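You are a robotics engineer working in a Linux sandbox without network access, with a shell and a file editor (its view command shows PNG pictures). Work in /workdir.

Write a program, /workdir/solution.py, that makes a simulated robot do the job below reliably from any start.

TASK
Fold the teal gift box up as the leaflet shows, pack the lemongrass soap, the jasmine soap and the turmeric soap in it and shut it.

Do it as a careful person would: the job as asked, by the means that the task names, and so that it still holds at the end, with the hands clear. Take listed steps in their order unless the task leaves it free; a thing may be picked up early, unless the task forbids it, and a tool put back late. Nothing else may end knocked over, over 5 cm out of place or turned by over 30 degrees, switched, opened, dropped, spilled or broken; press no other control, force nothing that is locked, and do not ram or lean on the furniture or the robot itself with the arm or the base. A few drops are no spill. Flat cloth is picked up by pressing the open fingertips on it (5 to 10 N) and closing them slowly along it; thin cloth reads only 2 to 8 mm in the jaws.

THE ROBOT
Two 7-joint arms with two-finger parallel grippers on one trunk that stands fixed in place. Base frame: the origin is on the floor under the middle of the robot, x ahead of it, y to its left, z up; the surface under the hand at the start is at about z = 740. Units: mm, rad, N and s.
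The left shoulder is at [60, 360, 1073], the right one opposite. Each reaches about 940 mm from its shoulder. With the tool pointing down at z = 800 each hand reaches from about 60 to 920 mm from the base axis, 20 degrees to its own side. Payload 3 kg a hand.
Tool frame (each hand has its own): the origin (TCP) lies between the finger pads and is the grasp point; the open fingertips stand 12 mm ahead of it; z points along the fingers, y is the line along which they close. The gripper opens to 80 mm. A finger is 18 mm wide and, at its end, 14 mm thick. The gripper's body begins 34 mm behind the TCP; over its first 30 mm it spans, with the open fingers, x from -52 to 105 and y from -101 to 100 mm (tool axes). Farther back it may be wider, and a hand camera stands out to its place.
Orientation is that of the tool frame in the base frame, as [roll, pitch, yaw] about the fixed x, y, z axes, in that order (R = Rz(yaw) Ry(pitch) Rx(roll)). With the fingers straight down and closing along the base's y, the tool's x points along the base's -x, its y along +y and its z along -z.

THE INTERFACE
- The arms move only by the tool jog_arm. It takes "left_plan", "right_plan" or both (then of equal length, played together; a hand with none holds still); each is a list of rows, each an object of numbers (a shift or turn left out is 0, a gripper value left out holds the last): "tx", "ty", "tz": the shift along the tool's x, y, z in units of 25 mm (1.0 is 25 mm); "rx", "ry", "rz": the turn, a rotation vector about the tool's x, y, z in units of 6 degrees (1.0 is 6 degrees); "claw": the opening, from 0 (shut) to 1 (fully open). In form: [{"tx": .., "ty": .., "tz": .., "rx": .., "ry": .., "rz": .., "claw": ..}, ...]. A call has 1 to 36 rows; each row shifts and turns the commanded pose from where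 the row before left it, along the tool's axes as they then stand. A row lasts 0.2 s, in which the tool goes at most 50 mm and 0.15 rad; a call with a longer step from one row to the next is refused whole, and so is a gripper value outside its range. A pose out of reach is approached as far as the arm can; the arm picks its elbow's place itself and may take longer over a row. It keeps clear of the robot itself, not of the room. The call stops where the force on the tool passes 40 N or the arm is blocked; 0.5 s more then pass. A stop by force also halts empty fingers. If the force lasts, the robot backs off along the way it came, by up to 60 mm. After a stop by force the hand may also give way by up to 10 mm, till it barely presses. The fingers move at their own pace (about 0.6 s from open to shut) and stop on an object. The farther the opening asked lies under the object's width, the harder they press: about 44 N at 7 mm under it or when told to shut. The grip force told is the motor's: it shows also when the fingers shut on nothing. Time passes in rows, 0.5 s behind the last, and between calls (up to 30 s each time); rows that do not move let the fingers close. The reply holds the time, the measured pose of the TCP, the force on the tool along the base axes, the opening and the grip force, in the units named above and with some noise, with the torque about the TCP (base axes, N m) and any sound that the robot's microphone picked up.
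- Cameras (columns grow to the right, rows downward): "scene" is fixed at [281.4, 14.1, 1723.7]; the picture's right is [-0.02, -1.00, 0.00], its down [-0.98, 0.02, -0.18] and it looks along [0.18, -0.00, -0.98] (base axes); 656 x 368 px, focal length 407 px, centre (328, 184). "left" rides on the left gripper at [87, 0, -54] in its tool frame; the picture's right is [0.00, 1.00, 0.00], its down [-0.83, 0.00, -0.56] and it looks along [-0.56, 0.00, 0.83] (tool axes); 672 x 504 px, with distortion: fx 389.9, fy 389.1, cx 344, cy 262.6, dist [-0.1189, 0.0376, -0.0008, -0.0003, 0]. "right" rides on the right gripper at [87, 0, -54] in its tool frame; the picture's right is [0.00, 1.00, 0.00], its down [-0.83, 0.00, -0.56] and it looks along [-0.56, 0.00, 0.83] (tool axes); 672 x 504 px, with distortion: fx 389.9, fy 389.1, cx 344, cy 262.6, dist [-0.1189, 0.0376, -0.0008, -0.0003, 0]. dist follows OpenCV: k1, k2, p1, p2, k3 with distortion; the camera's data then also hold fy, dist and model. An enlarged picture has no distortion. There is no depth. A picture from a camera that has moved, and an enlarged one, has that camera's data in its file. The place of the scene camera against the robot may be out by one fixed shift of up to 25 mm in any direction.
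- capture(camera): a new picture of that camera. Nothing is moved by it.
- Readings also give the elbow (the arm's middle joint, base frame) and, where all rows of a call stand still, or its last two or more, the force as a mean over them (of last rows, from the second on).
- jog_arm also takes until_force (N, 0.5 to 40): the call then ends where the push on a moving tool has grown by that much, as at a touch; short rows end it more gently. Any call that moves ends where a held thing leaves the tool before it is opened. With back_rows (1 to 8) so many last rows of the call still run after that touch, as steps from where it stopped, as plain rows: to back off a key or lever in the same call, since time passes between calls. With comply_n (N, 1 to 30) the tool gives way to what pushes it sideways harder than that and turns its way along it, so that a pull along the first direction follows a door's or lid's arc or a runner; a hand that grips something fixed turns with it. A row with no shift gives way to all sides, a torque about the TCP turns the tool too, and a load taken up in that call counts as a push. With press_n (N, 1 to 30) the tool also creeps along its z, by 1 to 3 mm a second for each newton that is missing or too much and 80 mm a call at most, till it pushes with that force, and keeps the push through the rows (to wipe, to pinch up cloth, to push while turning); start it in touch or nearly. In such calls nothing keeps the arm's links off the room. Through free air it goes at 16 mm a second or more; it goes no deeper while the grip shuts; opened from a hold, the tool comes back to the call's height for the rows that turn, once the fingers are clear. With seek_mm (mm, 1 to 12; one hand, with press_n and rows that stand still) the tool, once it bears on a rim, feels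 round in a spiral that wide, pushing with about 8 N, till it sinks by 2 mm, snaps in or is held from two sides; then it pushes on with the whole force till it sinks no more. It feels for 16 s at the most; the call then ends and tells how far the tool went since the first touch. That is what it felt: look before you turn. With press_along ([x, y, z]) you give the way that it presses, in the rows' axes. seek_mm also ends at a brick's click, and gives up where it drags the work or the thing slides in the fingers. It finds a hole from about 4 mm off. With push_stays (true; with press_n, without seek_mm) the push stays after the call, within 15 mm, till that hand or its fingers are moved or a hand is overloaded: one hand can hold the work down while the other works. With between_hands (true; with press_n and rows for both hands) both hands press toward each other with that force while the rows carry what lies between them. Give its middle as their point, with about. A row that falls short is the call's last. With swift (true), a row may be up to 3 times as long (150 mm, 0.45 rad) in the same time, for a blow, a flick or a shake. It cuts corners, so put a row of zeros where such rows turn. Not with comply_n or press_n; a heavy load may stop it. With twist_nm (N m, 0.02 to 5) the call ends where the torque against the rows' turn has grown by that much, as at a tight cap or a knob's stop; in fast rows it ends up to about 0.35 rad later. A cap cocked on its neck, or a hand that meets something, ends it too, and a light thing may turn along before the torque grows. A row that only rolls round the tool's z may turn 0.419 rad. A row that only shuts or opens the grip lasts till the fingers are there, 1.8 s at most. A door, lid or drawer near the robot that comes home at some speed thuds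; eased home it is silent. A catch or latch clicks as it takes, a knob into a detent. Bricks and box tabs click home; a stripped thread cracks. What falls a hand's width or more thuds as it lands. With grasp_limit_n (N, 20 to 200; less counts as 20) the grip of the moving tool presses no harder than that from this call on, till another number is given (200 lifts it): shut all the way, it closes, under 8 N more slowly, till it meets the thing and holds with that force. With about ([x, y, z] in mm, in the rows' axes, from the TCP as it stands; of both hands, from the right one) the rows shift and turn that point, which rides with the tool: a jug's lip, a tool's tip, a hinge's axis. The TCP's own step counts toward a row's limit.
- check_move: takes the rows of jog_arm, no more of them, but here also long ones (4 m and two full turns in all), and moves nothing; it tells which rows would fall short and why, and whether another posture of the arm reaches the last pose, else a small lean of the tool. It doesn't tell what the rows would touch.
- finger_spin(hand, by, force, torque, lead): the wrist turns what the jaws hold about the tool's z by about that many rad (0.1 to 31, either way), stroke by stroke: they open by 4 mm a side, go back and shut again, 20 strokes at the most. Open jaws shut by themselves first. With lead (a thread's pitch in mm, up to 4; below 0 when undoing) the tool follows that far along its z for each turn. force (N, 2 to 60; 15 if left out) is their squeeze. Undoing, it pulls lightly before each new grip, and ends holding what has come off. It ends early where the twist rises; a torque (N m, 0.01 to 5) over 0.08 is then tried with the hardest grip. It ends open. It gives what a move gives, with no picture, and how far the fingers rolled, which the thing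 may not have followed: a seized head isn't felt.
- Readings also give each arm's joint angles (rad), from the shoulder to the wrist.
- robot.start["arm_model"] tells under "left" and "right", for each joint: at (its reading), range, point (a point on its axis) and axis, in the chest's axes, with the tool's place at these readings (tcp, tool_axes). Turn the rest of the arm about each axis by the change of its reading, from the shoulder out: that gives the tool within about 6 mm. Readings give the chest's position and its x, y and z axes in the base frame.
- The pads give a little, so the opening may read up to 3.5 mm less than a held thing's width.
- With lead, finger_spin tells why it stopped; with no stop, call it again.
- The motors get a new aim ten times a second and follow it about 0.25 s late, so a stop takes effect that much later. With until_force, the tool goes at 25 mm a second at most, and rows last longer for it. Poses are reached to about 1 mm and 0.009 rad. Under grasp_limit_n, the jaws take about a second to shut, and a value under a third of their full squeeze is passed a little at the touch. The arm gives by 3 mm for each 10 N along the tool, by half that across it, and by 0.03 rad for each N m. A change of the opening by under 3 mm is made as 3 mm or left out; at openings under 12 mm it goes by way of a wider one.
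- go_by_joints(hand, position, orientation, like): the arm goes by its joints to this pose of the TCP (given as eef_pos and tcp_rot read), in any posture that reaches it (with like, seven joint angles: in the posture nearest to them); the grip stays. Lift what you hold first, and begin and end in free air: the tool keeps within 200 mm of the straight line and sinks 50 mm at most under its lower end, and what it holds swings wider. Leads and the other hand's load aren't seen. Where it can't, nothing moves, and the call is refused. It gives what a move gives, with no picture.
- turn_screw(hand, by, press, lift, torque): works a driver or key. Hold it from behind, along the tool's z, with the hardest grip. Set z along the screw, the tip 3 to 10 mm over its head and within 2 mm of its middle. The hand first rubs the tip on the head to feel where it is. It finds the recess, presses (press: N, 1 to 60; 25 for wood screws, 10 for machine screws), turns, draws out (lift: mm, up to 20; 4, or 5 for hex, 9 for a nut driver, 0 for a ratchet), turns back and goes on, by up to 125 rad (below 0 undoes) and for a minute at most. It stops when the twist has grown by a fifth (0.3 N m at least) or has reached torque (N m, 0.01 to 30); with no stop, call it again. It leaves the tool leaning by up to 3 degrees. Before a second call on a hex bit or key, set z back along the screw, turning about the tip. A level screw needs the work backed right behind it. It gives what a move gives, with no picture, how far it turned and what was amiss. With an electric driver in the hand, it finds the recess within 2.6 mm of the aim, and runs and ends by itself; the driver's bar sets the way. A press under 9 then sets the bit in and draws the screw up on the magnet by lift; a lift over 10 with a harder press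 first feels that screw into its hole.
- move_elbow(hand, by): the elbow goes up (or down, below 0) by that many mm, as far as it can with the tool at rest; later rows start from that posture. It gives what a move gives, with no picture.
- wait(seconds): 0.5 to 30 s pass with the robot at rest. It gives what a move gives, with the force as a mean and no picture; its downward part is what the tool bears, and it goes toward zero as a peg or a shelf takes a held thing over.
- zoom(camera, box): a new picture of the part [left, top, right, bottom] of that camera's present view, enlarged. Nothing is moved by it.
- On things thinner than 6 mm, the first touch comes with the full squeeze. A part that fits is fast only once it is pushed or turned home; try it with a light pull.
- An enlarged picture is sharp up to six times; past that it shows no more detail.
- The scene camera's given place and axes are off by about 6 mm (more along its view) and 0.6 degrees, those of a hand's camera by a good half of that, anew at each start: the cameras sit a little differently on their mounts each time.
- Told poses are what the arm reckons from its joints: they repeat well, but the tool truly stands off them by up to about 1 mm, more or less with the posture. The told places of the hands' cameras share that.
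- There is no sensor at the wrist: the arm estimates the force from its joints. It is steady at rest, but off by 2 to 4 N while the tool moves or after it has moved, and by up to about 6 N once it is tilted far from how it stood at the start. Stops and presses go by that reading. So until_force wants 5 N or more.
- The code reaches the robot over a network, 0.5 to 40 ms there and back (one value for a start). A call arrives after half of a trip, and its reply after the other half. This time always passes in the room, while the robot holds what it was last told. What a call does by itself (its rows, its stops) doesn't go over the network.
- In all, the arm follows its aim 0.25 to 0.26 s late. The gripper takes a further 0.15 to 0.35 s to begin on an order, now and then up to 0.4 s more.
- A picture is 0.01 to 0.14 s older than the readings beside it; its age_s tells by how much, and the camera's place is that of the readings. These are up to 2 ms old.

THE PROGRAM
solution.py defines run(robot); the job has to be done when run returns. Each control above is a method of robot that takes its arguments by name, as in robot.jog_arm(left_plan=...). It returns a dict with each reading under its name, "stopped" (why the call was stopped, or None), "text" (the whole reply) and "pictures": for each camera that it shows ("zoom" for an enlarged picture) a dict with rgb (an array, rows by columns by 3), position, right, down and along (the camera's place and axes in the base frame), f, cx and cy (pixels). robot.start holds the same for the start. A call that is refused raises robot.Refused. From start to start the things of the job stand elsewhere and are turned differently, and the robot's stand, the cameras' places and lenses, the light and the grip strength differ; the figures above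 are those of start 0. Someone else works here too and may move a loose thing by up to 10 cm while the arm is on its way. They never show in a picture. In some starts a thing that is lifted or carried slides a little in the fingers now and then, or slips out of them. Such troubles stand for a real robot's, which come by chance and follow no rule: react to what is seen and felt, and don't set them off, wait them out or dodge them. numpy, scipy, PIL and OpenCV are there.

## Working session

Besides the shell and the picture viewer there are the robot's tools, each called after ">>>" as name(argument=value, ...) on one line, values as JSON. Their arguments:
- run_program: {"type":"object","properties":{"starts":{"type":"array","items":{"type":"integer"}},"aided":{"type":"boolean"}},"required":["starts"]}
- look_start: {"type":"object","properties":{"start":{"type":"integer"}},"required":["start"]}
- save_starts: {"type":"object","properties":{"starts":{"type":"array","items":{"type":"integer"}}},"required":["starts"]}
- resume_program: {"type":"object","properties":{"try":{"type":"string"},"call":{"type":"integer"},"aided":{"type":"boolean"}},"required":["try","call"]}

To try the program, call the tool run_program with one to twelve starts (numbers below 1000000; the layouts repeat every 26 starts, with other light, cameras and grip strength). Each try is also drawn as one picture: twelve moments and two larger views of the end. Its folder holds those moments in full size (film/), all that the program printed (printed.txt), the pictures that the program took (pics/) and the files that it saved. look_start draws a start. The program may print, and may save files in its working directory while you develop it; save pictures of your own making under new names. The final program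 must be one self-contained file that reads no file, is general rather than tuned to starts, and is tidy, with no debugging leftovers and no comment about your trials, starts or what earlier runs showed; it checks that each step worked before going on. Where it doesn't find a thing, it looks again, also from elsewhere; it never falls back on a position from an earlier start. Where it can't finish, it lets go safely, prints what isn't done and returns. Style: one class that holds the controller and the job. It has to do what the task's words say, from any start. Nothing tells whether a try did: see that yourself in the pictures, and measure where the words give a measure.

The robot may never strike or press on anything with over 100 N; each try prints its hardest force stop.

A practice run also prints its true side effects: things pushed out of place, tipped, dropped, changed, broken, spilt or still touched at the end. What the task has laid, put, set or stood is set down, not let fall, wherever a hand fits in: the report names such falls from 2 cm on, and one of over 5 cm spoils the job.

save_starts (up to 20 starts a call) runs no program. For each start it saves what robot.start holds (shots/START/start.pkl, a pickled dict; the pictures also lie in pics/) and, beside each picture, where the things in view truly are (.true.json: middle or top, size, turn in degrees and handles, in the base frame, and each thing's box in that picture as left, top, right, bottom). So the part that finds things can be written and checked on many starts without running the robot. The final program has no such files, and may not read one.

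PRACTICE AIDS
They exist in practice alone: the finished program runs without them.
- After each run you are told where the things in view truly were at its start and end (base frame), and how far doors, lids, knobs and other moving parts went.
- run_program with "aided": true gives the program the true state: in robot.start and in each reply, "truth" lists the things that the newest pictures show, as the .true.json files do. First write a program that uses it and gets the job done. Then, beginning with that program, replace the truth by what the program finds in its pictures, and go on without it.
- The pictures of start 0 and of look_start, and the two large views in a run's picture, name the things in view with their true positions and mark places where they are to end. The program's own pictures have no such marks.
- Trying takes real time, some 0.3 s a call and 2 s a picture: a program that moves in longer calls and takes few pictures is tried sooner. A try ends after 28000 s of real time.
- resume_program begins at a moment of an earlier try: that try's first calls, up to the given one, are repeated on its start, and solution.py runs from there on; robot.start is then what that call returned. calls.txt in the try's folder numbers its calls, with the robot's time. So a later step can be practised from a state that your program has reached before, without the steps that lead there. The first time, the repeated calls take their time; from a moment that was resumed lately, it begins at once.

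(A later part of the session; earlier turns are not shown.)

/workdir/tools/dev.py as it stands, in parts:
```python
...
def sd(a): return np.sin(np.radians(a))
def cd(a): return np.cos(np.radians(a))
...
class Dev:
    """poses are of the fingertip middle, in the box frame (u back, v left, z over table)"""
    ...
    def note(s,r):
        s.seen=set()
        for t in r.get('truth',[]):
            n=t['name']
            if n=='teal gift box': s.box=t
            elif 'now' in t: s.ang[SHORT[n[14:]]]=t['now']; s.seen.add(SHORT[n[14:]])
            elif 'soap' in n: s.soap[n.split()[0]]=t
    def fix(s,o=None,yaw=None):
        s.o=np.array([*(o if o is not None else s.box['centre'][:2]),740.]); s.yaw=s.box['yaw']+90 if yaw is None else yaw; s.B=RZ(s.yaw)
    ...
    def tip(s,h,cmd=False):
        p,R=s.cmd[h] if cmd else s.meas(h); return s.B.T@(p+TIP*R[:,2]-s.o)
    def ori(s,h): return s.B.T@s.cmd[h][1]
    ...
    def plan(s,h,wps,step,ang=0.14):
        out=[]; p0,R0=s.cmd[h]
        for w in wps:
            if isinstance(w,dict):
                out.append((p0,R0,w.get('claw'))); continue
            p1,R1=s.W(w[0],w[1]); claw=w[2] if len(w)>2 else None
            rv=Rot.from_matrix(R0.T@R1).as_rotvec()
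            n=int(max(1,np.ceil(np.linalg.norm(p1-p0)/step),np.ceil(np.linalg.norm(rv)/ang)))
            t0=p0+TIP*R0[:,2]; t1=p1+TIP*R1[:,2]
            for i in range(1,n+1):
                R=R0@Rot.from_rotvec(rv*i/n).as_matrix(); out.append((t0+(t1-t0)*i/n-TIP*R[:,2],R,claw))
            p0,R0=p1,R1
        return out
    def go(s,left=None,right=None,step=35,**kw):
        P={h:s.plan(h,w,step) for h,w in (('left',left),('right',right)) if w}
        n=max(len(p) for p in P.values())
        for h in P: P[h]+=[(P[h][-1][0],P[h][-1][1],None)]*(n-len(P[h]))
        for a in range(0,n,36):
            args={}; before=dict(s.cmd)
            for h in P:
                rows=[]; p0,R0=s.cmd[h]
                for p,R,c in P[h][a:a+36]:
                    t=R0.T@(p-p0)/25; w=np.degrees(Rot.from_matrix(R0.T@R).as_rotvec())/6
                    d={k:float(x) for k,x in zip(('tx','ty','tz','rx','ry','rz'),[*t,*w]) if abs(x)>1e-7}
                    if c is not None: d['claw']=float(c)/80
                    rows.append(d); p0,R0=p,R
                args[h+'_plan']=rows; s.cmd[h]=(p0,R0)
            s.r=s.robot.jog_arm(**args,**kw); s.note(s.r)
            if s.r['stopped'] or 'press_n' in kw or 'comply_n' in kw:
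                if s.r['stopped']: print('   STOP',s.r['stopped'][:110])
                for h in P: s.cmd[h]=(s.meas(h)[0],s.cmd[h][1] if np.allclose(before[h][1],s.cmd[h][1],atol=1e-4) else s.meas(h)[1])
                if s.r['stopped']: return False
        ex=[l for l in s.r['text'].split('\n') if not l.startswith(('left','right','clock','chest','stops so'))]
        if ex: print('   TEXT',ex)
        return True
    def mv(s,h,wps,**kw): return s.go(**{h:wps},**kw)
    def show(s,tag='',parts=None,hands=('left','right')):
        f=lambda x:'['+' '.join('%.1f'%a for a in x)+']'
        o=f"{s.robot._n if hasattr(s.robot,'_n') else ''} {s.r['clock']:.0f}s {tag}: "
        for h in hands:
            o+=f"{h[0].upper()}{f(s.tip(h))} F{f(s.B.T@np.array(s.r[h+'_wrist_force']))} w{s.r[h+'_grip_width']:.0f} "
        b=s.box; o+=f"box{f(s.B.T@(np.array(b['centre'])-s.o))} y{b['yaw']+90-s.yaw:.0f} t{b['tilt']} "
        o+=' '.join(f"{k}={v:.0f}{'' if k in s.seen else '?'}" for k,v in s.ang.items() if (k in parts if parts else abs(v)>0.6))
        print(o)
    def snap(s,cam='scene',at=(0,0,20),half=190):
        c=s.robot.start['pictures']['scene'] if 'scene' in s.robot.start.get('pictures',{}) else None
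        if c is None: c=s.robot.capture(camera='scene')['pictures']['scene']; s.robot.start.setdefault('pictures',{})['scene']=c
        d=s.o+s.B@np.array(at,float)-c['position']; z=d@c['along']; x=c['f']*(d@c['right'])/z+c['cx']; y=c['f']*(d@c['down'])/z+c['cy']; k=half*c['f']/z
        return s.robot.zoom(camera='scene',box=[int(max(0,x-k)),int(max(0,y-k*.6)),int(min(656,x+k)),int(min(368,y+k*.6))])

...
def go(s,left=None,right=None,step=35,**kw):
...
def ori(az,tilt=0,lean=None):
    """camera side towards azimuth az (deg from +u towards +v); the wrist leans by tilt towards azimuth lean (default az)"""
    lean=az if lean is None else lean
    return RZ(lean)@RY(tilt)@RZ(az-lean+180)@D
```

```bash
cd /workdir; cat > solution.py <<'E'
import sys; sys.path.insert(0,'/workdir/tools')
from dev import *
def run(robot):
    d=Dev(robot); d.fix((400,65.2),9.7)
    RL=ori(90,12); R0=ori(180); off=13.5
    d.go(left=[((15,40,80),RL,0)],right=[((-15,-160,80),R0,0)])
    d.go(left=[((15,40,11),RL)],right=[((-15,-160,8),R0)])
    d.go(left=[((15,40,5),RL),((15,40,-2.5),RL),{},{}],step=3); d.show('hold')
    H=('right',)
    z=-0.3; v=-135.3-off
    d.go(right=[((-15,v-3,z),R0),{},((-15,v+3,z),R0),{}],step=4)
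    d.go(right=[((-15,v+3+39*(1-cd(a)),z+39*sd(a)-2*(a/60)),R0) for a in range(5,61,5)],step=5); d.show('arc')
    def at(a,z=26): return ((-15,-96.5+(z-1.5)*np.tan(np.radians(a-90))-1.5/sd(a)-off,z),R0)
    d.go(right=[((-15,-145,26),R0),{}]); d.show('back',hands=())
    for a in (80,90,100,110,115):
        d.go(right=[at(a),{},{}],step=6); d.show('push%d'%a)
        d.go(right=[((-15,-135,26),R0),{},{}],step=10); d.show('back',hands=())
    for i in range(2):
        d.r=robot.wait(seconds=25); d.note(d.r); d.show('wait',hands=())
    robot.capture(camera='right')
    d.snap()
E
```

```text
(no output)
```

>>> run_program(starts=[0], aided=true)

```text
start 0: the program ran to its end; ended at 80 s after 20 calls; force stops 1, the hardest at 40 N; side effects: gift box is still touched; picture: runs/012_start0/film.png
truly, at the start (base frame, mm): teal gift box middle [400.0, 65.0, 741.0], turned -80.0 degrees; lemongrass soap middle [513.0, 276.0, 752.0], turned 161.0 degrees; teal gift box inside top [401.0, 66.0, 743.0], turned -80.0 degrees; jasmine soap middle [374.0, 290.0, 752.0], turned -78.0 degrees; turmeric soap middle [471.0, -196.0, 752.0], turned 174.0 degrees; teal gift box right side middle [419.0, -49.0, 741.0], turned to 0.0 degrees (shut 90.0, open 0.0); teal gift box right front ear middle [338.0, -63.0, 741.0], turned to 0.0 degrees (shut 90.0, open 0.0); teal gift box right back ear middle [498.0, -36.0, 741.0], turned to 0.0 degrees (shut 90.0, open 0.0); teal gift box front wall middle [319.0, 52.0, 741.0], turned to -0.0 degrees (shut 90.0, open 0.0); teal gift box back wall middle [480.0, 79.0, 741.0], turned to -0.0 degrees (shut 90.0, open 0.0); teal gift box wall top middle [297.0, 48.0, 741.0], turned to -0.0 degrees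 (shut 90.0, open 0.0); teal gift box left lid wing middle [540.0, 197.0, 741.0], turned to 0.0 degrees (shut 90.0, open 0.0); teal gift box inner wall middle [275.0, 44.0, 741.0], turned to 0.0 degrees (shut 90.0, open 0.0); teal gift box right lid wing middle [575.0, -13.0, 741.0], turned to 0.0 degrees (shut 90.0, open 0.0); teal gift box left back ear middle [460.0, 193.0, 741.0], turned to 0.0 degrees (shut 90.0, open 0.0); teal gift box lid middle [555.0, 91.0, 741.0], turned to -0.0 degrees (shut 90.0, open 0.0)
truly, at the end (base frame, mm): teal gift box middle [400.0, 71.0, 741.0], turned -81.0 degrees; lemongrass soap middle [513.0, 276.0, 752.0], turned 161.0 degrees; teal gift box inside top [402.0, 71.0, 743.0], turned -81.0 degrees; turmeric soap middle [471.0, -196.0, 752.0], turned 174.0 degrees; teal gift box right side middle [418.0, -44.0, 741.0], turned to -0.0 degrees (shut 90.0, open 0.0); teal gift box back wall middle [480.0, 83.0, 741.0], turned to -0.0 degrees (shut 90.0, open 0.0); teal gift box left side middle [382.0, 185.0, 742.0], turned to 0.0 degrees (shut 90.0, open 0.0); teal gift box right front ear middle [337.0, -57.0, 742.0], turned to 0.0 degrees (shut 90.0, open 0.0); teal gift box front wall middle [320.0, 58.0, 741.0], turned to -0.0 degrees (shut 90.0, open 0.0); teal gift box right back ear middle [498.0, -31.0, 742.0], turned to 0.0 degrees (shut 90.0, open 0.0); teal gift box left back ear middle [462.0, 198.0, 742.0], turned to 0.0 degrees (shut 90.0, open 0.0); teal gift box wall top middle [297.0, 54.0, 741.0], turned to 0.0 degrees (shut 90.0, open 0.0); teal gift box inner wall middle [275.0, 51.0, 741.0], turned to -0.0 degrees (shut 90.0, open 0.0); teal gift box lid middle [555.0, 95.0, 741.0], turned to 0.0 degrees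 (shut 90.0, open 0.0); teal gift box left lid wing middle [541.0, 200.0, 741.0], turned to 0.0 degrees (shut 90.0, open 0.0); teal gift box right lid wing middle [574.0, -9.0, 741.0], turned to 0.0 degrees (shut 90.0, open 0.0)
truly, parts that move: teal gift box right side turns from 90 (shut) to 0 (open) degrees: 0 at the start, 0 to 0 on the way, -0 at the end; teal gift box right front ear turns from 90 (shut) to 0 (open) degrees: 0 at the start, 0 to 0 on the way, 0 at the end; teal gift box right back ear turns from 90 (shut) to 0 (open) degrees: 0 at the start, 0 to 0 on the way, 0 at the end; teal gift box front wall turns from 90 (shut) to 0 (open) degrees: -0 at the start, -0 to -0 on the way, -0 at the end; teal gift box back wall turns from 90 (shut) to 0 (open) degrees: -0 at the start, -0 to -0 on the way, -0 at the end; teal gift box wall top turns from 90 (shut) to 0 (open) degrees: -0 at the start, -0 to -0 on the way, 0 at the end; teal gift box left lid wing turns from 90 (shut) to 0 (open) degrees: 0 at the start, 0 to 0 on the way, 0 at the end; teal gift box inner wall turns from 90 (shut) to 0 (open) degrees: 0 at the start, 0 to 0 on the way, -0 at the end
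4 6s hold: L[15.1 39.7 4.4] F[-3.9 2.4 21.9] w0 R[-15.4 -160.2 7.9] F[1.1 -2.3 0.9] w0 box[-0.0 -0.2 1.0] y0 t0 
   STOP stopped in row 6 (right hand): the force on the tool passed its limit at 40 N (the readings are from after the
6 11s arc: L[15.0 39.6 4.8] F[0.9 0.5 3.2] w0 R[-14.5 -127.0 32.0] F[-0.2 -1.8 0.1] w0 box[1.0 5.7 1.0] y-1 t0 
7 12s back: box[1.0 5.7 1.0] y-1 t0 
8 14s push80: L[15.0 39.6 4.8] F[0.7 0.9 3.5] w0 R[-15.1 -116.6 26.4] F[2.1 -2.2 -0.3] w0 box[1.0 5.7 1.0] y-1 t0 
9 15s back: box[1.0 5.7 1.0] y-1 t0 
10 17s push90: L[15.0 39.6 4.8] F[0.6 0.5 3.4] w0 R[-14.5 -112.0 26.1] F[1.9 -1.4 1.4] w0 box[1.0 5.7 1.0] y-1 t0 
11 18s back: box[1.0 5.7 1.0] y-1 t0 
   CLEARANCE hands 8 body/bump floor 14 fin
12 20s push100: L[15.0 39.6 4.8] F[0.7 0.5 3.4] w0 R[-14.9 -107.5 26.2] F[0.1 -1.8 0.1] w0 box[1.0 5.7 1.0] y-1 t0 
13 22s back: box[1.0 5.7 1.0] y-1 t0 
   CLEARANCE hands 3 body/bump floor 14 fin
14 24s push110: L[15.0 39.6 4.8] F[0.7 0.5 3.3] w0 R[-14.6 -103.1 26.1] F[1.0 -1.7 0.3] w0 box[1.0 5.7 1.0] y-1 t0 
15 26s back: box[1.0 5.7 1.0] y-1 t0 
   CLEARANCE hands 1 body/bump floor 14 fin
16 28s push115: L[15.0 39.6 4.8] F[0.5 0.5 3.3] w0 R[-14.6 -100.2 26.3] F[0.8 -0.5 -0.4] w0 box[1.0 5.7 1.0] y-1 t0 
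17 29s back: box[1.0 5.7 1.0] y-1 t0 
18 55s wait: box[1.0 5.7 1.0] y-1 t0 
19 80s wait: box[1.0 5.7 1.0] y-1 t0
```

```bash
cd /workdir; cat > solution.py <<'E'
import sys; sys.path.insert(0,'/workdir/tools')
from dev import *
def run(robot):
    t0=time.time()
    d=Dev(robot); d.fix((400,65.2),9.7)
    RL=ori(90,12); R0=ori(180); off=13.5
    d.go(left=[((0,60,80),RL,0)],right=[((-15,-170,80),R0,0)])
    d.go(left=[((0,60,11),RL)],right=[((-15,-170,8),R0)])
    H=('right',)
    for st in (4,2,1):
      for uf in (30,20,12):
        d.go(right=[((-15,-170,8),R0),{}])
        ok=d.go(right=[((-15,-170,-1),R0),{},{}],step=st,until_force=uf); d.show(f'down st{st} uf{uf} {ok}',hands=H)
        if not ok: break
    d.go(left=[((0,60,5),RL),((0,60,-2.5),RL),{},{}],step=3)
    d.go(left=[{},{}],press_n=22,push_stays=True); d.show('hold')
    for st in (1,2,3):
      for uf in (30,20,12):
        v=(d.B.T@(np.array(d.box['centre'])-d.o))[1]-135.3-off
        d.go(right=[((-15,v-4,5),R0),{}]); d.go(right=[((-15,v-4,0.8),R0),{}],step=2)
        ok=d.go(right=[((-15,v+3,0.8),R0),{},{}],step=st,until_force=uf); d.show(f'side st{st} uf{uf} {ok}')
        if not ok: break
    print(time.time()-t0)
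E
sed -i "s/if s.r\['stopped'\]: print('   STOP',s.r\['stopped'\]\[:110\])/if s.r['stopped']: print('   STOP',s.r['stopped'][11:90].replace('the force on the tool ',''))/" tools/dev.py
```

```text
(no output)
```

>>> run_program(starts=[0], aided=true)

```text
start 0: the program ran to its end; ended at 62 s after 43 calls; force stops 2, the hardest at 40 N; side effects: gift box is still touched; gift box right side is still touched; picture: runs/013_start0/film.png
truly, at the start (base frame, mm): teal gift box middle [400.0, 65.0, 741.0], turned -80.0 degrees; lemongrass soap middle [513.0, 276.0, 752.0], turned 161.0 degrees; teal gift box inside top [401.0, 66.0, 743.0], turned -80.0 degrees; jasmine soap middle [374.0, 290.0, 752.0], turned -78.0 degrees; turmeric soap middle [471.0, -196.0, 752.0], turned 174.0 degrees; teal gift box right side middle [419.0, -49.0, 741.0], turned to 0.0 degrees (shut 90.0, open 0.0); teal gift box right front ear middle [338.0, -63.0, 741.0], turned to 0.0 degrees (shut 90.0, open 0.0); teal gift box right back ear middle [498.0, -36.0, 741.0], turned to 0.0 degrees (shut 90.0, open 0.0); teal gift box front wall middle [319.0, 52.0, 741.0], turned to -0.0 degrees (shut 90.0, open 0.0); teal gift box back wall middle [480.0, 79.0, 741.0], turned to -0.0 degrees (shut 90.0, open 0.0); teal gift box wall top middle [297.0, 48.0, 741.0], turned to -0.0 degrees (shut 90.0, open 0.0); teal gift box left lid wing middle [540.0, 197.0, 741.0], turned to 0.0 degrees (shut 90.0, open 0.0); teal gift box inner wall middle [275.0, 44.0, 741.0], turned to 0.0 degrees (shut 90.0, open 0.0); teal gift box right lid wing middle [575.0, -13.0, 741.0], turned to 0.0 degrees (shut 90.0, open 0.0); teal gift box left back ear middle [460.0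, 193.0, 741.0], turned to 0.0 degrees (shut 90.0, open 0.0); teal gift box lid middle [555.0, 91.0, 741.0], turned to -0.0 degrees (shut 90.0, open 0.0)
truly, at the end (base frame, mm): teal gift box middle [400.0, 66.0, 741.0], turned -81.0 degrees; lemongrass soap middle [513.0, 276.0, 752.0], turned 161.0 degrees; teal gift box inside top [402.0, 66.0, 743.0], turned -81.0 degrees; turmeric soap middle [471.0, -196.0, 752.0], turned 174.0 degrees; teal gift box right side middle [419.0, -49.0, 742.0], turned to 0.0 degrees (shut 90.0, open 0.0); teal gift box left side middle [381.0, 181.0, 741.0], turned to 0.0 degrees (shut 90.0, open 0.0); teal gift box right front ear middle [338.0, -62.0, 742.0], turned to 0.0 degrees (shut 90.0, open 0.0); teal gift box left back ear middle [460.0, 193.0, 742.0], turned to 0.0 degrees (shut 90.0, open 0.0); teal gift box right back ear middle [499.0, -35.0, 742.0], turned to 0.0 degrees (shut 90.0, open 0.0); teal gift box front wall middle [320.0, 53.0, 742.0], turned to 0.0 degrees (shut 90.0, open 0.0); teal gift box back wall middle [480.0, 79.0, 741.0], turned to 0.0 degrees (shut 90.0, open 0.0); teal gift box wall top middle [297.0, 49.0, 742.0], turned to -0.0 degrees (shut 90.0, open 0.0); teal gift box inner wall middle [275.0, 45.0, 742.0], turned to -0.0 degrees (shut 90.0, open 0.0); teal gift box left lid wing middle [540.0, 197.0, 742.0], turned to 0.0 degrees (shut 90.0, open 0.0); teal gift box lid middle [555.0, 92.0, 742.0], turned to -0.0 degrees (shut 90.0, open 0.0); teal gift box right lid wing middle [575.0, -13.0, 742.0], turned to -0.0 degrees (shut 90.0, open 0.0)
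truly, parts that move: teal gift box right side turns from 90 (shut) to 0 (open) degrees: 0 at the start, 0 to 1.4 on the way, 0 at the end; teal gift box right front ear turns from 90 (shut) to 0 (open) degrees: 0 at the start, 0 to 0 on the way, 0 at the end; teal gift box right back ear turns from 90 (shut) to 0 (open) degrees: 0 at the start, 0 to 0 on the way, 0 at the end; teal gift box front wall turns from 90 (shut) to 0 (open) degrees: -0 at the start, -0 to -0 on the way, 0 at the end; teal gift box back wall turns from 90 (shut) to 0 (open) degrees: -0 at the start, -0 to -0 on the way, 0 at the end; teal gift box wall top turns from 90 (shut) to 0 (open) degrees: -0 at the start, -0 to -0 on the way, -0 at the end; teal gift box left lid wing turns from 90 (shut) to 0 (open) degrees: 0 at the start, 0 to 0 on the way, 0 at the end; teal gift box inner wall turns from 90 (shut) to 0 (open) degrees: 0 at the start, 0 to 0 on the way, -0 at the end
5 6s down st4 uf30 True: R[-14.7 -169.9 0.1] F[0.3 -1.9 2.9] w0 box[-0.0 -0.2 1.0] y0 t0 
   STOP row 5 (right hand): passed its limit at 40 N (the reading
7 9s down st4 uf20 False: R[-14.7 -169.9 0.2] F[0.8 -1.3 0.3] w10 box[-0.0 -0.2 1.0] y0 t0 
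   STOP row 6 (right hand): passed its limit at 40 N (the reading
9 11s down st2 uf30 False: R[-14.5 -170.1 0.2] F[0.1 -1.6 -0.1] w0 box[-0.0 -0.2 1.0] y0 t0 
11 15s down st1 uf30 True: R[-14.8 -169.7 -0.1] F[0.6 -1.3 2.8] w0 box[-0.0 -0.2 1.0] y0 t0 
13 18s down st1 uf20 True: R[-15.0 -169.8 -0.1] F[0.8 -1.9 3.9] w0 box[-0.0 -0.2 1.0] y0 t0 
15 22s down st1 uf12 True: R[-14.9 -169.7 -0.1] F[0.4 -2.1 3.7] w0 box[-0.0 -0.2 1.0] y0 t0 
17 25s hold: L[-0.6 60.6 4.2] F[-3.1 1.7 22.6] w0 R[-15.0 -169.7 -0.1] F[1.3 -2.0 3.6] w0 box[-0.0 -0.2 1.0] y0 t0 
20 30s side st1 uf30 True: L[-0.5 60.6 4.2] F[-2.8 2.0 22.5] w0 R[-15.2 -148.5 1.1] F[0.4 -8.5 2.7] w0 box[-0.0 -0.2 1.0] y0 t0 
23 34s side st1 uf20 True: L[-0.3 60.7 4.2] F[-2.6 2.2 22.6] w0 R[-15.6 -148.5 0.3] F[-0.3 -8.6 0.9] w0 box[-0.0 -0.2 1.0] y0 t0 
26 39s side st1 uf12 True: L[-0.2 60.6 4.2] F[-2.5 2.2 22.5] w0 R[-15.3 -148.5 0.4] F[0.5 -8.4 1.9] w0 box[-0.0 -0.2 1.0] y0 t0 
29 43s side st2 uf30 True: L[-0.2 60.7 4.2] F[-2.4 2.4 22.5] w0 R[-15.2 -148.2 0.3] F[1.3 -9.8 2.2] w0 box[0.1 0.8 1.0] y0 t0 
32 47s side st2 uf20 True: L[-0.1 60.9 4.2] F[-2.3 2.9 22.6] w0 R[-15.6 -147.9 0.1] F[0.4 -11.1 1.4] w0 box[0.1 0.8 1.0] y0 t0 RS=1
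35 51s side st2 uf12 True: L[0.0 61.0 4.2] F[-2.0 3.3 22.8] w0 R[-15.5 -147.8 0.4] F[1.2 -11.3 2.5] w0 box[0.1 0.8 1.0] y0 t0 
38 55s side st3 uf30 True: L[0.0 61.0 4.2] F[-2.0 3.1 22.6] w0 R[-15.4 -147.9 0.3] F[0.9 -10.1 1.5] w0 box[0.1 0.8 1.0] y-1 t0 
41 58s side st3 uf20 True: L[0.2 61.2 4.4] F[-1.6 3.2 22.6] w0 R[-15.4 -147.9 0.6] F[0.9 -10.2 1.7] w0 box[0.1 0.8 1.0] y-1 t0 
44 62s side st3 uf12 True: L[0.3 61.2 4.4] F[-1.7 3.5 22.6] w0 R[-15.4 -147.6 0.4] F[0.4 -10.5 1.6] w0 box[0.1 0.8 1.0] y-1 t0 
49.90768480300903
```

```bash
cd /workdir; python3 - <<'E'
s=open('tools/dev.py').read()
s=s.replace("n=int(max(1,np.ceil(np.linalg.norm(p1-p0)/step),np.ceil(np.linalg.norm(rv)/ang)))","n=int(max(1,np.ceil(np.linalg.norm(p1-p0)/(w[3] if len(w)>3 else step)-1e-6),np.ceil(np.linalg.norm(rv)/ang)))")
s+='''
def P(p,R,step=35,claw=None): return (np.array(p,float),R,claw,step)
'''
open('tools/dev.py','w').write(s)
E
cat > solution.py <<'E'
import sys; sys.path.insert(0,'/workdir/tools')
from dev import *
def run(robot):
    d=Dev(robot); d.fix((400,65.2),9.7)
    RL=ori(90,14); R0=ori(180); off=13.5; U=-25
    d.go(left=[P((20,45,80),RL,claw=0)],right=[P((U,-160,80),R0,claw=0)])
    d.go(left=[P((20,45,11),RL)],right=[P((U,-153,6),R0)])
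    d.go(left=[P((20,45,5),RL,3),P((20,45,-2.5),RL,2),{},{}]); d.show('hold')
    z=0.4; v=-135.3-off
    d.go(right=[P((U,v-3,2.5),R0,2),P((U,v-3,z),R0,.7),P((U,v+3,z),R0,2),{}]); d.show('edge')
    d.go(right=[P((U,v+3+39*(1-cd(a)),z+39*sd(a)-2*(a/60)),R0) for a in range(5,61,5)]); d.show('arc')
    def at(a,z=26): return P((U,-96.5+(z-1.5)*np.tan(np.radians(a-90))-1.5/sd(a)-off,z),R0,6)
    d.go(right=[P((U,-145,26),R0,10),{}]); d.show('back',hands=())
    for a in (80,90,100,110,115):
        d.go(right=[at(a),{},{}]); d.show('push%d'%a)
        d.go(right=[P((U,-135,26),R0,10),{},{}]); d.show('back',hands=())
    for i in range(2):
        d.r=robot.wait(seconds=15); d.note(d.r); d.show('wait',hands=())
    robot.capture(camera='right')
    d.snap()
E
```

```text
(no output)
```

>>> run_program(starts=[0], aided=true)

```text
start 0: the program ran to its end; ended at 61 s after 20 calls; force stops 0; side effects: gift box is still touched; picture: runs/014_start0/film.png
truly, at the start (base frame, mm): teal gift box middle [400.0, 65.0, 741.0], turned -80.0 degrees; lemongrass soap middle [513.0, 276.0, 752.0], turned 161.0 degrees; teal gift box inside top [401.0, 66.0, 743.0], turned -80.0 degrees; jasmine soap middle [374.0, 290.0, 752.0], turned -78.0 degrees; turmeric soap middle [471.0, -196.0, 752.0], turned 174.0 degrees; teal gift box right side middle [419.0, -49.0, 741.0], turned to 0.0 degrees (shut 90.0, open 0.0); teal gift box right front ear middle [338.0, -63.0, 741.0], turned to 0.0 degrees (shut 90.0, open 0.0); teal gift box right back ear middle [498.0, -36.0, 741.0], turned to 0.0 degrees (shut 90.0, open 0.0); teal gift box front wall middle [319.0, 52.0, 741.0], turned to -0.0 degrees (shut 90.0, open 0.0); teal gift box back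 wall middle [480.0, 79.0, 741.0], turned to -0.0 degrees (shut 90.0, open 0.0); teal gift box wall top middle [297.0, 48.0, 741.0], turned to -0.0 degrees (shut 90.0, open 0.0); teal gift box left lid wing middle [540.0, 197.0, 741.0], turned to 0.0 degrees (shut 90.0, open 0.0); teal gift box inner wall middle [275.0, 44.0, 741.0], turned to 0.0 degrees (shut 90.0, open 0.0); teal gift box right lid wing middle [575.0, -13.0, 741.0], turned to 0.0 degrees (shut 90.0, open 0.0); teal gift box left back ear middle [460.0, 193.0, 741.0], turned to 0.0 degrees (shut 90.0, open 0.0); teal gift box lid middle [555.0, 91.0, 741.0], turned to -0.0 degrees (shut 90.0, open 0.0)
truly, at the end (base frame, mm): teal gift box middle [400.0, 66.0, 741.0], turned -81.0 degrees; lemongrass soap middle [513.0, 276.0, 752.0], turned 161.0 degrees; turmeric soap middle [471.0, -196.0, 752.0], turned 174.0 degrees; teal gift box right side middle [419.0, -47.0, 750.0], turned to 25.5 degrees (shut 90.0, open 0.0); teal gift box right front ear middle [337.0, -60.0, 750.0], turned to 0.0 degrees (shut 90.0, open 0.0); teal gift box left side middle [382.0, 180.0, 742.0], turned to 0.0 degrees (shut 90.0, open 0.0); teal gift box back wall middle [481.0, 79.0, 742.0], turned to 0.0 degrees (shut 90.0, open 0.0); teal gift box left back ear middle [461.0, 193.0, 742.0], turned to 0.0 degrees (shut 90.0, open 0.0); teal gift box right back ear middle [498.0, -34.0, 750.0], turned to 0.0 degrees (shut 90.0, open 0.0); teal gift box front wall middle [320.0, 53.0, 742.0], turned to 0.0 degrees (shut 90.0, open 0.0); teal gift box wall top middle [298.0, 49.0, 742.0], turned to -0.0 degrees (shut 90.0, open 0.0); teal gift box lid middle [556.0, 91.0, 742.0], turned to -0.0 degrees (shut 90.0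, open 0.0); teal gift box left lid wing middle [541.0, 196.0, 742.0], turned to 0.0 degrees (shut 90.0, open 0.0); teal gift box inner wall middle [275.0, 45.0, 742.0], turned to -0.0 degrees (shut 90.0, open 0.0); teal gift box right lid wing middle [575.0, -13.0, 742.0], turned to -0.0 degrees (shut 90.0, open 0.0); teal gift box lid flap middle [626.0, 103.0, 742.0], turned to 0.0 degrees (shut 90.0, open 0.0)
truly, parts that move: teal gift box right side turns from 90 (shut) to 0 (open) degrees: 0 at the start, 0 to 57.8 on the way, 25.5 at the end; teal gift box right front ear turns from 90 (shut) to 0 (open) degrees: 0 at the start, 0 to 0 on the way, 0 at the end; teal gift box right back ear turns from 90 (shut) to 0 (open) degrees: 0 at the start, 0 to 0 on the way, 0 at the end; teal gift box front wall turns from 90 (shut) to 0 (open) degrees: -0 at the start, -0 to -0 on the way, 0 at the end; teal gift box back wall turns from 90 (shut) to 0 (open) degrees: -0 at the start, -0 to -0 on the way, 0 at the end; teal gift box wall top turns from 90 (shut) to 0 (open) degrees: -0 at the start, -0 to -0 on the way, -0 at the end; teal gift box left lid wing turns from 90 (shut) to 0 (open) degrees: 0 at the start, 0 to 0 on the way, 0 at the end; teal gift box inner wall turns from 90 (shut) to 0 (open) degrees: 0 at the start, 0 to 0 on the way, -0 at the end
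4 6s hold: L[19.5 44.9 4.6] F[-2.3 1.3 22.7] w0 R[-25.2 -152.9 6.0] F[1.4 -2.0 0.1] w0 box[-0.0 -0.2 1.0] y0 t0 
5 8s edge: L[19.6 44.9 4.6] F[-2.3 1.5 22.6] w0 R[-25.1 -147.8 0.3] F[0.4 -8.1 1.2] w0 box[-0.0 -0.2 1.0] y0 t0 
6 11s arc: L[19.7 45.6 4.6] F[-1.6 2.2 22.6] w0 R[-25.7 -129.3 33.1] F[-1.9 -10.3 5.9] w0 box[0.1 0.8 1.0] y-1 t0 RS=58
7 12s back: box[0.1 0.8 1.0] y-1 t0 RS=26
8 14s push80: L[19.7 45.6 4.6] F[-1.9 1.9 22.8] w0 R[-25.7 -116.3 25.7] F[2.1 -1.8 -0.6] w0 box[0.1 0.8 1.0] y-1 t0 RS=26
9 16s back: box[0.1 0.8 1.0] y-1 t0 RS=26
10 17s push90: L[19.8 45.6 4.6] F[-1.7 2.2 23.0] w0 R[-25.0 -111.6 26.0] F[1.7 -2.2 0.8] w0 box[0.1 0.8 1.0] y-1 t0 RS=26
11 19s back: box[0.1 0.8 1.0] y-1 t0 RS=26
12 21s push100: L[19.9 45.5 4.6] F[-1.4 2.0 22.7] w0 R[-25.5 -107.0 25.9] F[0.8 -1.8 0.8] w0 box[0.1 0.8 1.0] y-1 t0 RS=26
13 22s back: box[0.1 0.8 1.0] y-1 t0 RS=26
14 24s push110: L[20.0 45.5 4.6] F[-1.3 1.7 22.8] w0 R[-25.7 -102.5 25.9] F[0.9 -2.8 1.0] w0 box[0.1 0.8 1.0] y-1 t0 RS=26
15 26s back: box[0.1 0.8 1.0] y-1 t0 RS=26
16 28s push115: L[20.0 45.4 4.6] F[-1.2 1.6 22.8] w0 R[-25.2 -100.2 26.0] F[1.4 -0.9 1.4] w0 box[0.1 0.8 1.0] y-1 t0 RS=26
17 30s back: box[0.1 0.8 1.0] y-1 t0 RS=26
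18 46s wait: box[0.1 0.8 1.0] y-1 t0 RS=26
19 61s wait: box[0.1 0.8 1.0] y-1 t0 RS=26
```

```bash
cd /workdir; cat > solution.py <<'E'
import sys; sys.path.insert(0,'/workdir/tools')
from dev import *
def run(robot):
    d=Dev(robot); d.fix((400.4,66),9.4)
    RL=ori(90,14); R0=ori(-90); off=8.8; U=-25
    d.go(left=[P((20,45,12),RL),P((35,70,12),RL),P((35,70,5),RL,3),P((35,70,-2.5),RL,2),{},{}]); d.show('hold')
    d.go(right=[P((U,-150,50),d.ori('right')),P((U,-150,50),R0),P((U,-150,10),R0)])
    def at(a):
        if a<=90: return P((U,-96.5-39*cd(a)-1.5*sd(a)-off+1,max(8,39*sd(a)-12)),R0,6)
        z=1.5+27*sd(a)-1.5*cd(a); return P((U,-96.5-27*cd(a)-1.5*sd(a)-off,z),R0,6)
    last=26
    for a,t in ((60,0),(60,10),(90,0),(90,0),(90,15),(120,0),(120,15),(140,0),(155,0),(155,10)):
        d.go(right=[at(x) for x in np.arange(last-5,a+1,5)]+[at(a),{},{}]); 
        if t: d.r=robot.wait(seconds=t); d.note(d.r)
        d.show('push%d %d'%(a,t),hands=('right',))
        d.go(right=[at(x) for x in np.arange(a,last,-10)]+[P((U,-150,10),R0,10),{},{}]); d.show('back',hands=())
        last=d.ang['RS']
    d.r=robot.wait(seconds=20); d.note(d.r); d.show('wait',hands=())
    robot.capture(camera='right')
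E
```

```text
(no output)
```

>>> resume_program(try="014_start0", call=6, aided=true)

```text
start 0: the program ran to its end; ended at 182 s after 28 calls; force stops 1, the hardest at 51 N; side effects: gift box is still touched; picture: runs/015_start0/film.png
truly, at the start (base frame, mm): teal gift box middle [400.0, 65.0, 741.0], turned -80.0 degrees; lemongrass soap middle [513.0, 276.0, 752.0], turned 161.0 degrees; teal gift box inside top [401.0, 66.0, 743.0], turned -80.0 degrees; jasmine soap middle [374.0, 290.0, 752.0], turned -78.0 degrees; turmeric soap middle [471.0, -196.0, 752.0], turned 174.0 degrees; teal gift box right side middle [419.0, -49.0, 741.0], turned to 0.0 degrees (shut 90.0, open 0.0); teal gift box right front ear middle [338.0, -63.0, 741.0], turned to 0.0 degrees (shut 90.0, open 0.0); teal gift box right back ear middle [498.0, -36.0, 741.0], turned to 0.0 degrees (shut 90.0, open 0.0); teal gift box front wall middle [319.0, 52.0, 741.0], turned to -0.0 degrees (shut 90.0, open 0.0); teal gift box back wall middle [480.0, 79.0, 741.0], turned to -0.0 degrees (shut 90.0, open 0.0); teal gift box wall top middle [297.0, 48.0, 741.0], turned to -0.0 degrees (shut 90.0, open 0.0); teal gift box left lid wing middle [540.0, 197.0, 741.0], turned to 0.0 degrees (shut 90.0, open 0.0); teal gift box inner wall middle [275.0, 44.0, 741.0], turned to 0.0 degrees (shut 90.0, open 0.0); teal gift box right lid wing middle [575.0, -13.0, 741.0], turned to 0.0 degrees (shut 90.0, open 0.0); teal gift box left back ear middle [460.0, 193.0, 741.0], turned to 0.0 degrees (shut 90.0, open 0.0); teal gift box lid middle [555.0, 91.0, 741.0], turned to -0.0 degrees (shut 90.0, open 0.0)
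truly, at the end (base frame, mm): teal gift box middle [402.0, 77.0, 741.0], turned -82.0 degrees; lemongrass soap middle [513.0, 276.0, 752.0], turned 161.0 degrees; turmeric soap middle [471.0, -196.0, 752.0], turned 174.0 degrees; teal gift box right side middle [418.0, -36.0, 749.0], turned to 22.2 degrees (shut 90.0, open 0.0); teal gift box left side middle [386.0, 192.0, 742.0], turned to 0.4 degrees (shut 90.0, open 0.0); teal gift box left back ear middle [466.0, 203.0, 742.0], turned to 0.0 degrees (shut 90.0, open 0.0); teal gift box right front ear middle [336.0, -48.0, 749.0], turned to 0.0 degrees (shut 90.0, open 0.0); teal gift box back wall middle [483.0, 89.0, 741.0], turned to 0.0 degrees (shut 90.0, open 0.0); teal gift box right back ear middle [498.0, -25.0, 749.0], turned to 0.0 degrees (shut 90.0, open 0.0); teal gift box left front ear middle [304.0, 180.0, 742.0], turned to 0.0 degrees (shut 90.0, open 0.0); teal gift box front wall middle [322.0, 66.0, 742.0], turned to 0.0 degrees (shut 90.0, open 0.0); teal gift box left lid wing middle [545.0, 205.0, 742.0], turned to 0.1 degrees (shut 90.0, open 0.0); teal gift box lid middle [558.0, 99.0, 742.0], turned to -0.0 degrees (shut 90.0, open 0.0); teal gift box wall top middle [299.0, 63.0, 742.0], turned to -0.0 degrees (shut 90.0, open 0.0); teal gift box inner wall middle [277.0, 59.0, 742.0], turned to -0.0 degrees (shut 90.0, open 0.0); teal gift box right lid wing middle [575.0, -6.0, 742.0], turned to 0.0 degrees (shut 90.0, open 0.0)
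truly, parts that move: teal gift box right side turns from 90 (shut) to 0 (open) degrees: 0 at the start, 0 to 57.8 on the way, 22.2 at the end; teal gift box right front ear turns from 90 (shut) to 0 (open) degrees: 0 at the start, 0 to 0 on the way, 0 at the end; teal gift box right back ear turns from 90 (shut) to 0 (open) degrees: 0 at the start, 0 to 0 on the way, 0 at the end; teal gift box front wall turns from 90 (shut) to 0 (open) degrees: -0 at the start, -0 to -0 on the way, 0 at the end; teal gift box back wall turns from 90 (shut) to 0 (open) degrees: -0 at the start, -0 to -0 on the way, 0 at the end; teal gift box wall top turns from 90 (shut) to 0 (open) degrees: -0 at the start, -0 to -0 on the way, -0 at the end; teal gift box left lid wing turns from 90 (shut) to 0 (open) degrees: 0 at the start, 0 to 0.1 on the way, 0.1 at the end; teal gift box inner wall turns from 90 (shut) to 0 (open) degrees: 0 at the start, 0 to 0 on the way, -0 at the end
   STOP row 10 (left hand): passed its limit at 51 N (the reading
2 15s hold: L[35.4 70.1 6.0] F[1.4 -0.5 2.5] w10 R[-24.4 -146.1 25.8] F[1.5 -1.5 0.2] w0 box[1.4 4.8 2.0] y-0 t0 RS=26
4 21s push60 0: R[-24.6 -125.5 21.8] F[0.2 -3.8 0.6] w0 box[3.2 9.6 2.0] y-1 t0 RS=40
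5 24s back: box[3.2 9.6 1.0] y-1 t0 RS=26
7 37s push60 10: R[-24.5 -124.7 22.0] F[0.1 -1.5 0.2] w0 box[3.4 10.6 1.0] y-1 t0 RS=26
8 40s back: box[3.4 10.6 1.0] y-1 t0 RS=25
9 44s push90 0: R[-24.1 -105.4 27.3] F[0.2 -1.0 0.7] w0 box[3.4 10.6 1.0] y-1 t0 RS=25
10 48s back: box[3.4 10.6 1.0] y-1 t0 RS=25
11 53s push90 0: R[-24.0 -105.4 28.1] F[1.5 -1.0 0.7] w0 box[3.4 10.6 1.0] y-1 t0 RS=25
12 57s back: box[3.4 10.6 1.0] y-1 t0 RS=25
14 76s push90 15: R[-23.9 -105.5 28.1] F[1.2 -1.3 0.4] w0 box[3.4 10.6 1.0] y-1 t0 RS=25
15 80s back: box[3.4 10.6 1.0] y-1 t0 RS=25
16 86s push120 0: R[-23.5 -91.9 26.4] F[1.2 -0.8 1.4] w0 box[3.4 10.6 1.0] y-1 t0 RS=25
17 91s back: box[3.4 10.6 1.0] y-1 t0 RS=25
19 112s push120 15: R[-23.9 -92.0 26.6] F[-0.4 -1.6 -0.6] w0 box[3.4 10.6 1.0] y-1 t0 RS=25
20 116s back: box[3.4 10.6 1.0] y-1 t0 RS=24
21 123s push140 0: R[-24.1 -84.6 20.9] F[1.4 -1.9 1.5] w0 box[3.4 10.6 1.0] y-1 t0 RS=24
22 128s back: box[3.4 10.6 1.0] y-1 t0 RS=24
23 134s push155 0: R[-24.1 -80.0 15.6] F[1.0 -1.2 -0.1] w0 box[3.4 10.6 1.0] y-1 t0 RS=25
24 139s back: box[3.4 10.6 1.0] y-1 t0 RS=22
26 157s push155 10: R[-24.1 -80.1 15.0] F[1.0 -1.6 0.4] w0 box[3.4 10.6 1.0] y-1 t0 RS=22
27 162s back: box[3.4 10.6 1.0] y-1 t0 RS=22
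28 182s wait: box[3.4 10.6 1.0] y-1 t0 RS=22
```

```bash
cd /workdir; cat >> tools/dev.py <<'E'
def tipdrop(R,w=0):
    return 8*abs(R[2,0])+(w/2+13.5)*abs(R[2,1])
def press(s,h,uv,R,force=22,z0=3,w=0):
    z=z0+tipdrop(R,w); u,v=uv
    for k in range(3):
        ok=s.mv(h,[P((u,v,z+6),R),P((u,v,z+2),R,2),P((u,v,z-.8),R,.6),P((u,v,z-force/3.2),R,2),{},{}])
        if ok: return
Dev.press=press
def up(s,h,dz=10,step=10):
    s.mv(h,[P(s.tip(h)+[0,0,dz],s.ori(h),step)])
Dev.up=up
def wait(s,t): s.r=s.robot.wait(seconds=t); s.note(s.r)
Dev.wait=wait
E
cat > solution.py <<'E'
import sys; sys.path.insert(0,'/workdir/tools')
from dev import *
def run(robot):
    d=Dev(robot); d.fix((400.4,66),9.4)
    RL=ori(90,14); R0=ori(-90); off=8.8; U=-25
    d.go(right=[P((U,-150,30),d.ori('right'),6),P((U,-150,50),R0),P((U,-150,10),R0)])
    d.up('left'); d.press('left',(35,70),RL); d.show('hold')
    def at(a):
        if a<=90: return P((U,-96.5-39*cd(a)-1.5*sd(a)-off+1,max(8,39*sd(a)-12)),R0,6)
        z=1.5+27*sd(a)-1.5*cd(a); return P((U,-96.5-27*cd(a)-1.5*sd(a)-off,z),R0,6)
    last=26
    for a,t in ((60,0),(60,10),(90,0),(90,0),(90,15),(120,0),(120,15),(140,0),(155,0),(155,10)):
        d.go(right=[at(x) for x in np.arange(last-5,a+1,5)]+[at(a),{},{}]); 
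        if t: d.wait(t)
        d.show('push%d %d'%(a,t),hands=('right',))
        d.go(right=[at(x) for x in np.arange(a,last,-10)]+[P((U,-150,10),R0,10),{},{}]); d.show('back',hands=())
        last=d.ang['RS']
    d.wait(20); d.show('wait',hands=())
    robot.capture(camera='right')
E
```

```text
(no output)
```

>>> resume_program(try="014_start0", call=6, aided=true)

```text
start 0: the program ran to its end; ended at 175 s after 30 calls; force stops 1, the hardest at 56 N; side effects: gift box is still touched; picture: runs/016_start0/film.png
truly, at the start (base frame, mm): teal gift box middle [400.0, 65.0, 741.0], turned -80.0 degrees; lemongrass soap middle [513.0, 276.0, 752.0], turned 161.0 degrees; teal gift box inside top [401.0, 66.0, 743.0], turned -80.0 degrees; jasmine soap middle [374.0, 290.0, 752.0], turned -78.0 degrees; turmeric soap middle [471.0, -196.0, 752.0], turned 174.0 degrees; teal gift box right side middle [419.0, -49.0, 741.0], turned to 0.0 degrees (shut 90.0, open 0.0); teal gift box right front ear middle [338.0, -63.0, 741.0], turned to 0.0 degrees (shut 90.0, open 0.0); teal gift box right back ear middle [498.0, -36.0, 741.0], turned to 0.0 degrees (shut 90.0, open 0.0); teal gift box front wall middle [319.0, 52.0, 741.0], turned to -0.0 degrees (shut 90.0, open 0.0); teal gift box back wall middle [480.0, 79.0, 741.0], turned to -0.0 degrees (shut 90.0, open 0.0); teal gift box wall top middle [297.0, 48.0, 741.0], turned to -0.0 degrees (shut 90.0, open 0.0); teal gift box left lid wing middle [540.0, 197.0, 741.0], turned to 0.0 degrees (shut 90.0, open 0.0); teal gift box inner wall middle [275.0, 44.0, 741.0], turned to 0.0 degrees (shut 90.0, open 0.0); teal gift box right lid wing middle [575.0, -13.0, 741.0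], turned to 0.0 degrees (shut 90.0, open 0.0); teal gift box left back ear middle [460.0, 193.0, 741.0], turned to 0.0 degrees (shut 90.0, open 0.0); teal gift box lid middle [555.0, 91.0, 741.0], turned to -0.0 degrees (shut 90.0, open 0.0)
truly, at the end (base frame, mm): teal gift box middle [403.0, 73.0, 741.0], turned -82.0 degrees; lemongrass soap middle [513.0, 276.0, 752.0], turned 161.0 degrees; teal gift box inside top [405.0, 74.0, 743.0], turned -82.0 degrees; turmeric soap middle [471.0, -196.0, 752.0], turned 174.0 degrees; teal gift box left side middle [387.0, 188.0, 742.0], turned to 0.0 degrees (shut 90.0, open 0.0); teal gift box right side middle [418.0, -24.0, 761.0], turned to 83.9 degrees (shut 90.0, open 0.0); teal gift box left back ear middle [466.0, 200.0, 742.0], turned to 0.0 degrees (shut 90.0, open 0.0); teal gift box right front ear middle [336.0, -36.0, 761.0], turned to -0.8 degrees (shut 90.0, open 0.0); teal gift box back wall middle [484.0, 85.0, 742.0], turned to 0.0 degrees (shut 90.0, open 0.0); teal gift box right back ear middle [497.0, -13.0, 761.0], turned to -0.8 degrees (shut 90.0, open 0.0); teal gift box left front ear middle [305.0, 176.0, 742.0], turned to 0.0 degrees (shut 90.0, open 0.0); teal gift box front wall middle [323.0, 62.0, 742.0], turned to 0.0 degrees (shut 90.0, open 0.0); teal gift box left lid wing middle [546.0, 202.0, 742.0], turned to 0.0 degrees (shut 90.0, open 0.0); teal gift box lid middle [559.0, 96.0, 742.0], turned to -0.0 degrees (shut 90.0, open 0.0); teal gift box wall top middle [300.0, 58.0, 742.0], turned to -0.0 degrees (shut 90.0, open 0.0); teal gift box inner wall middle [278.0, 55.0, 742.0], turned to -0.0 degrees (shut 90.0, open 0.0)
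truly, parts that move: teal gift box right side turns from 90 (shut) to 0 (open) degrees: 0 at the start, 0 to 140.9 on the way, 83.9 at the end; teal gift box right front ear turns from 90 (shut) to 0 (open) degrees: 0 at the start, -14.1 to 0 on the way, -0.8 at the end; teal gift box right back ear turns from 90 (shut) to 0 (open) degrees: 0 at the start, -14.1 to 0 on the way, -0.8 at the end; teal gift box front wall turns from 90 (shut) to 0 (open) degrees: -0 at the start, -0 to 0.1 on the way, 0 at the end; teal gift box back wall turns from 90 (shut) to 0 (open) degrees: -0 at the start, -0 to -0 on the way, 0 at the end; teal gift box wall top turns from 90 (shut) to 0 (open) degrees: -0 at the start, -0 to -0 on the way, -0 at the end; teal gift box left lid wing turns from 90 (shut) to 0 (open) degrees: 0 at the start, 0 to 0 on the way, 0 at the end; teal gift box inner wall turns from 90 (shut) to 0 (open) degrees: 0 at the start, 0 to 0 on the way, -0 at the end
   STOP row 14 (left hand): passed its limit at 56 N (the reading
5 23s hold: L[35.8 69.3 4.7] F[-2.3 0.9 22.3] w0 R[-24.7 -150.0 10.2] F[1.3 -0.9 1.1] w0 box[3.5 5.5 1.0] y-0 t0 RS=26
6 26s push60 0: R[-24.9 -127.9 23.4] F[-2.2 -10.4 6.0] w0 box[3.7 6.5 1.0] y-0 t0 RS=43
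7 29s back: box[3.7 6.5 1.0] y-0 t0 RS=26
9 42s push60 10: R[-24.9 -127.6 23.3] F[-0.2 -8.6 5.1] w0 box[3.7 6.5 1.0] y-0 t0 RS=42
10 45s back: box[3.7 6.5 1.0] y-0 t0 RS=26
11 49s push90 0: R[-24.4 -106.7 28.9] F[1.1 -4.9 4.1] w0 box[3.9 7.5 1.0] y-0 t0 RS=79
12 53s back: box[3.9 7.5 1.0] y-0 t0 RS=39
13 57s push90 0: R[-24.6 -105.9 28.9] F[0.8 -3.3 2.2] w0 box[3.7 6.5 1.0] y-0 t0 RS=80
14 61s back: box[3.7 6.5 1.0] y-0 t0 RS=42
16 80s push90 15: R[-24.8 -105.3 28.6] F[1.3 -5.0 2.4] w0 box[3.7 6.5 1.0] y-0 t0 RS=81
17 83s back: box[3.7 6.5 1.0] y-0 t0 RS=47
18 88s push120 0: R[-24.5 -93.6 27.0] F[1.8 -5.4 2.3] w0 box[3.7 6.5 1.0] y-0 t0 RS=103
19 92s back: box[3.7 6.5 1.0] y-0 t0 RS=54
21 112s push120 15: R[-24.6 -92.1 27.2] F[-0.3 -5.3 1.5] w0 box[3.7 6.5 1.0] y-1 t0 RS=106
22 116s back: box[3.7 6.5 1.0] y-1 t0 RS=62
23 121s push140 0: R[-24.5 -86.1 21.5] F[0.2 -5.9 3.6] w0 box[3.7 6.5 1.0] y-1 t0 RS=124
24 125s back: box[3.7 6.5 1.0] y-1 t0 RS=67
25 131s push155 0: R[-24.5 -80.8 17.9] F[-0.9 -8.7 9.7] w0 box[3.7 6.5 1.0] y-1 t0 RS=139 RFE=-9 RBE=-9
26 134s back: box[3.7 6.5 1.0] y-1 t0 RS=75 RFE=-1 RBE=-1
28 151s push155 10: R[-24.1 -80.7 17.1] F[-2.2 -6.5 9.5] w0 box[3.9 7.5 1.0] y-1 t0 RS=141 RFE=-14 RBE=-14
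29 154s back: box[3.9 7.5 1.0] y-1 t0 RS=84 RFE=-1 RBE=-1
30 175s wait: box[3.7 6.5 1.0] y-1 t0 RS=84 RFE=-1 RBE=-1
```

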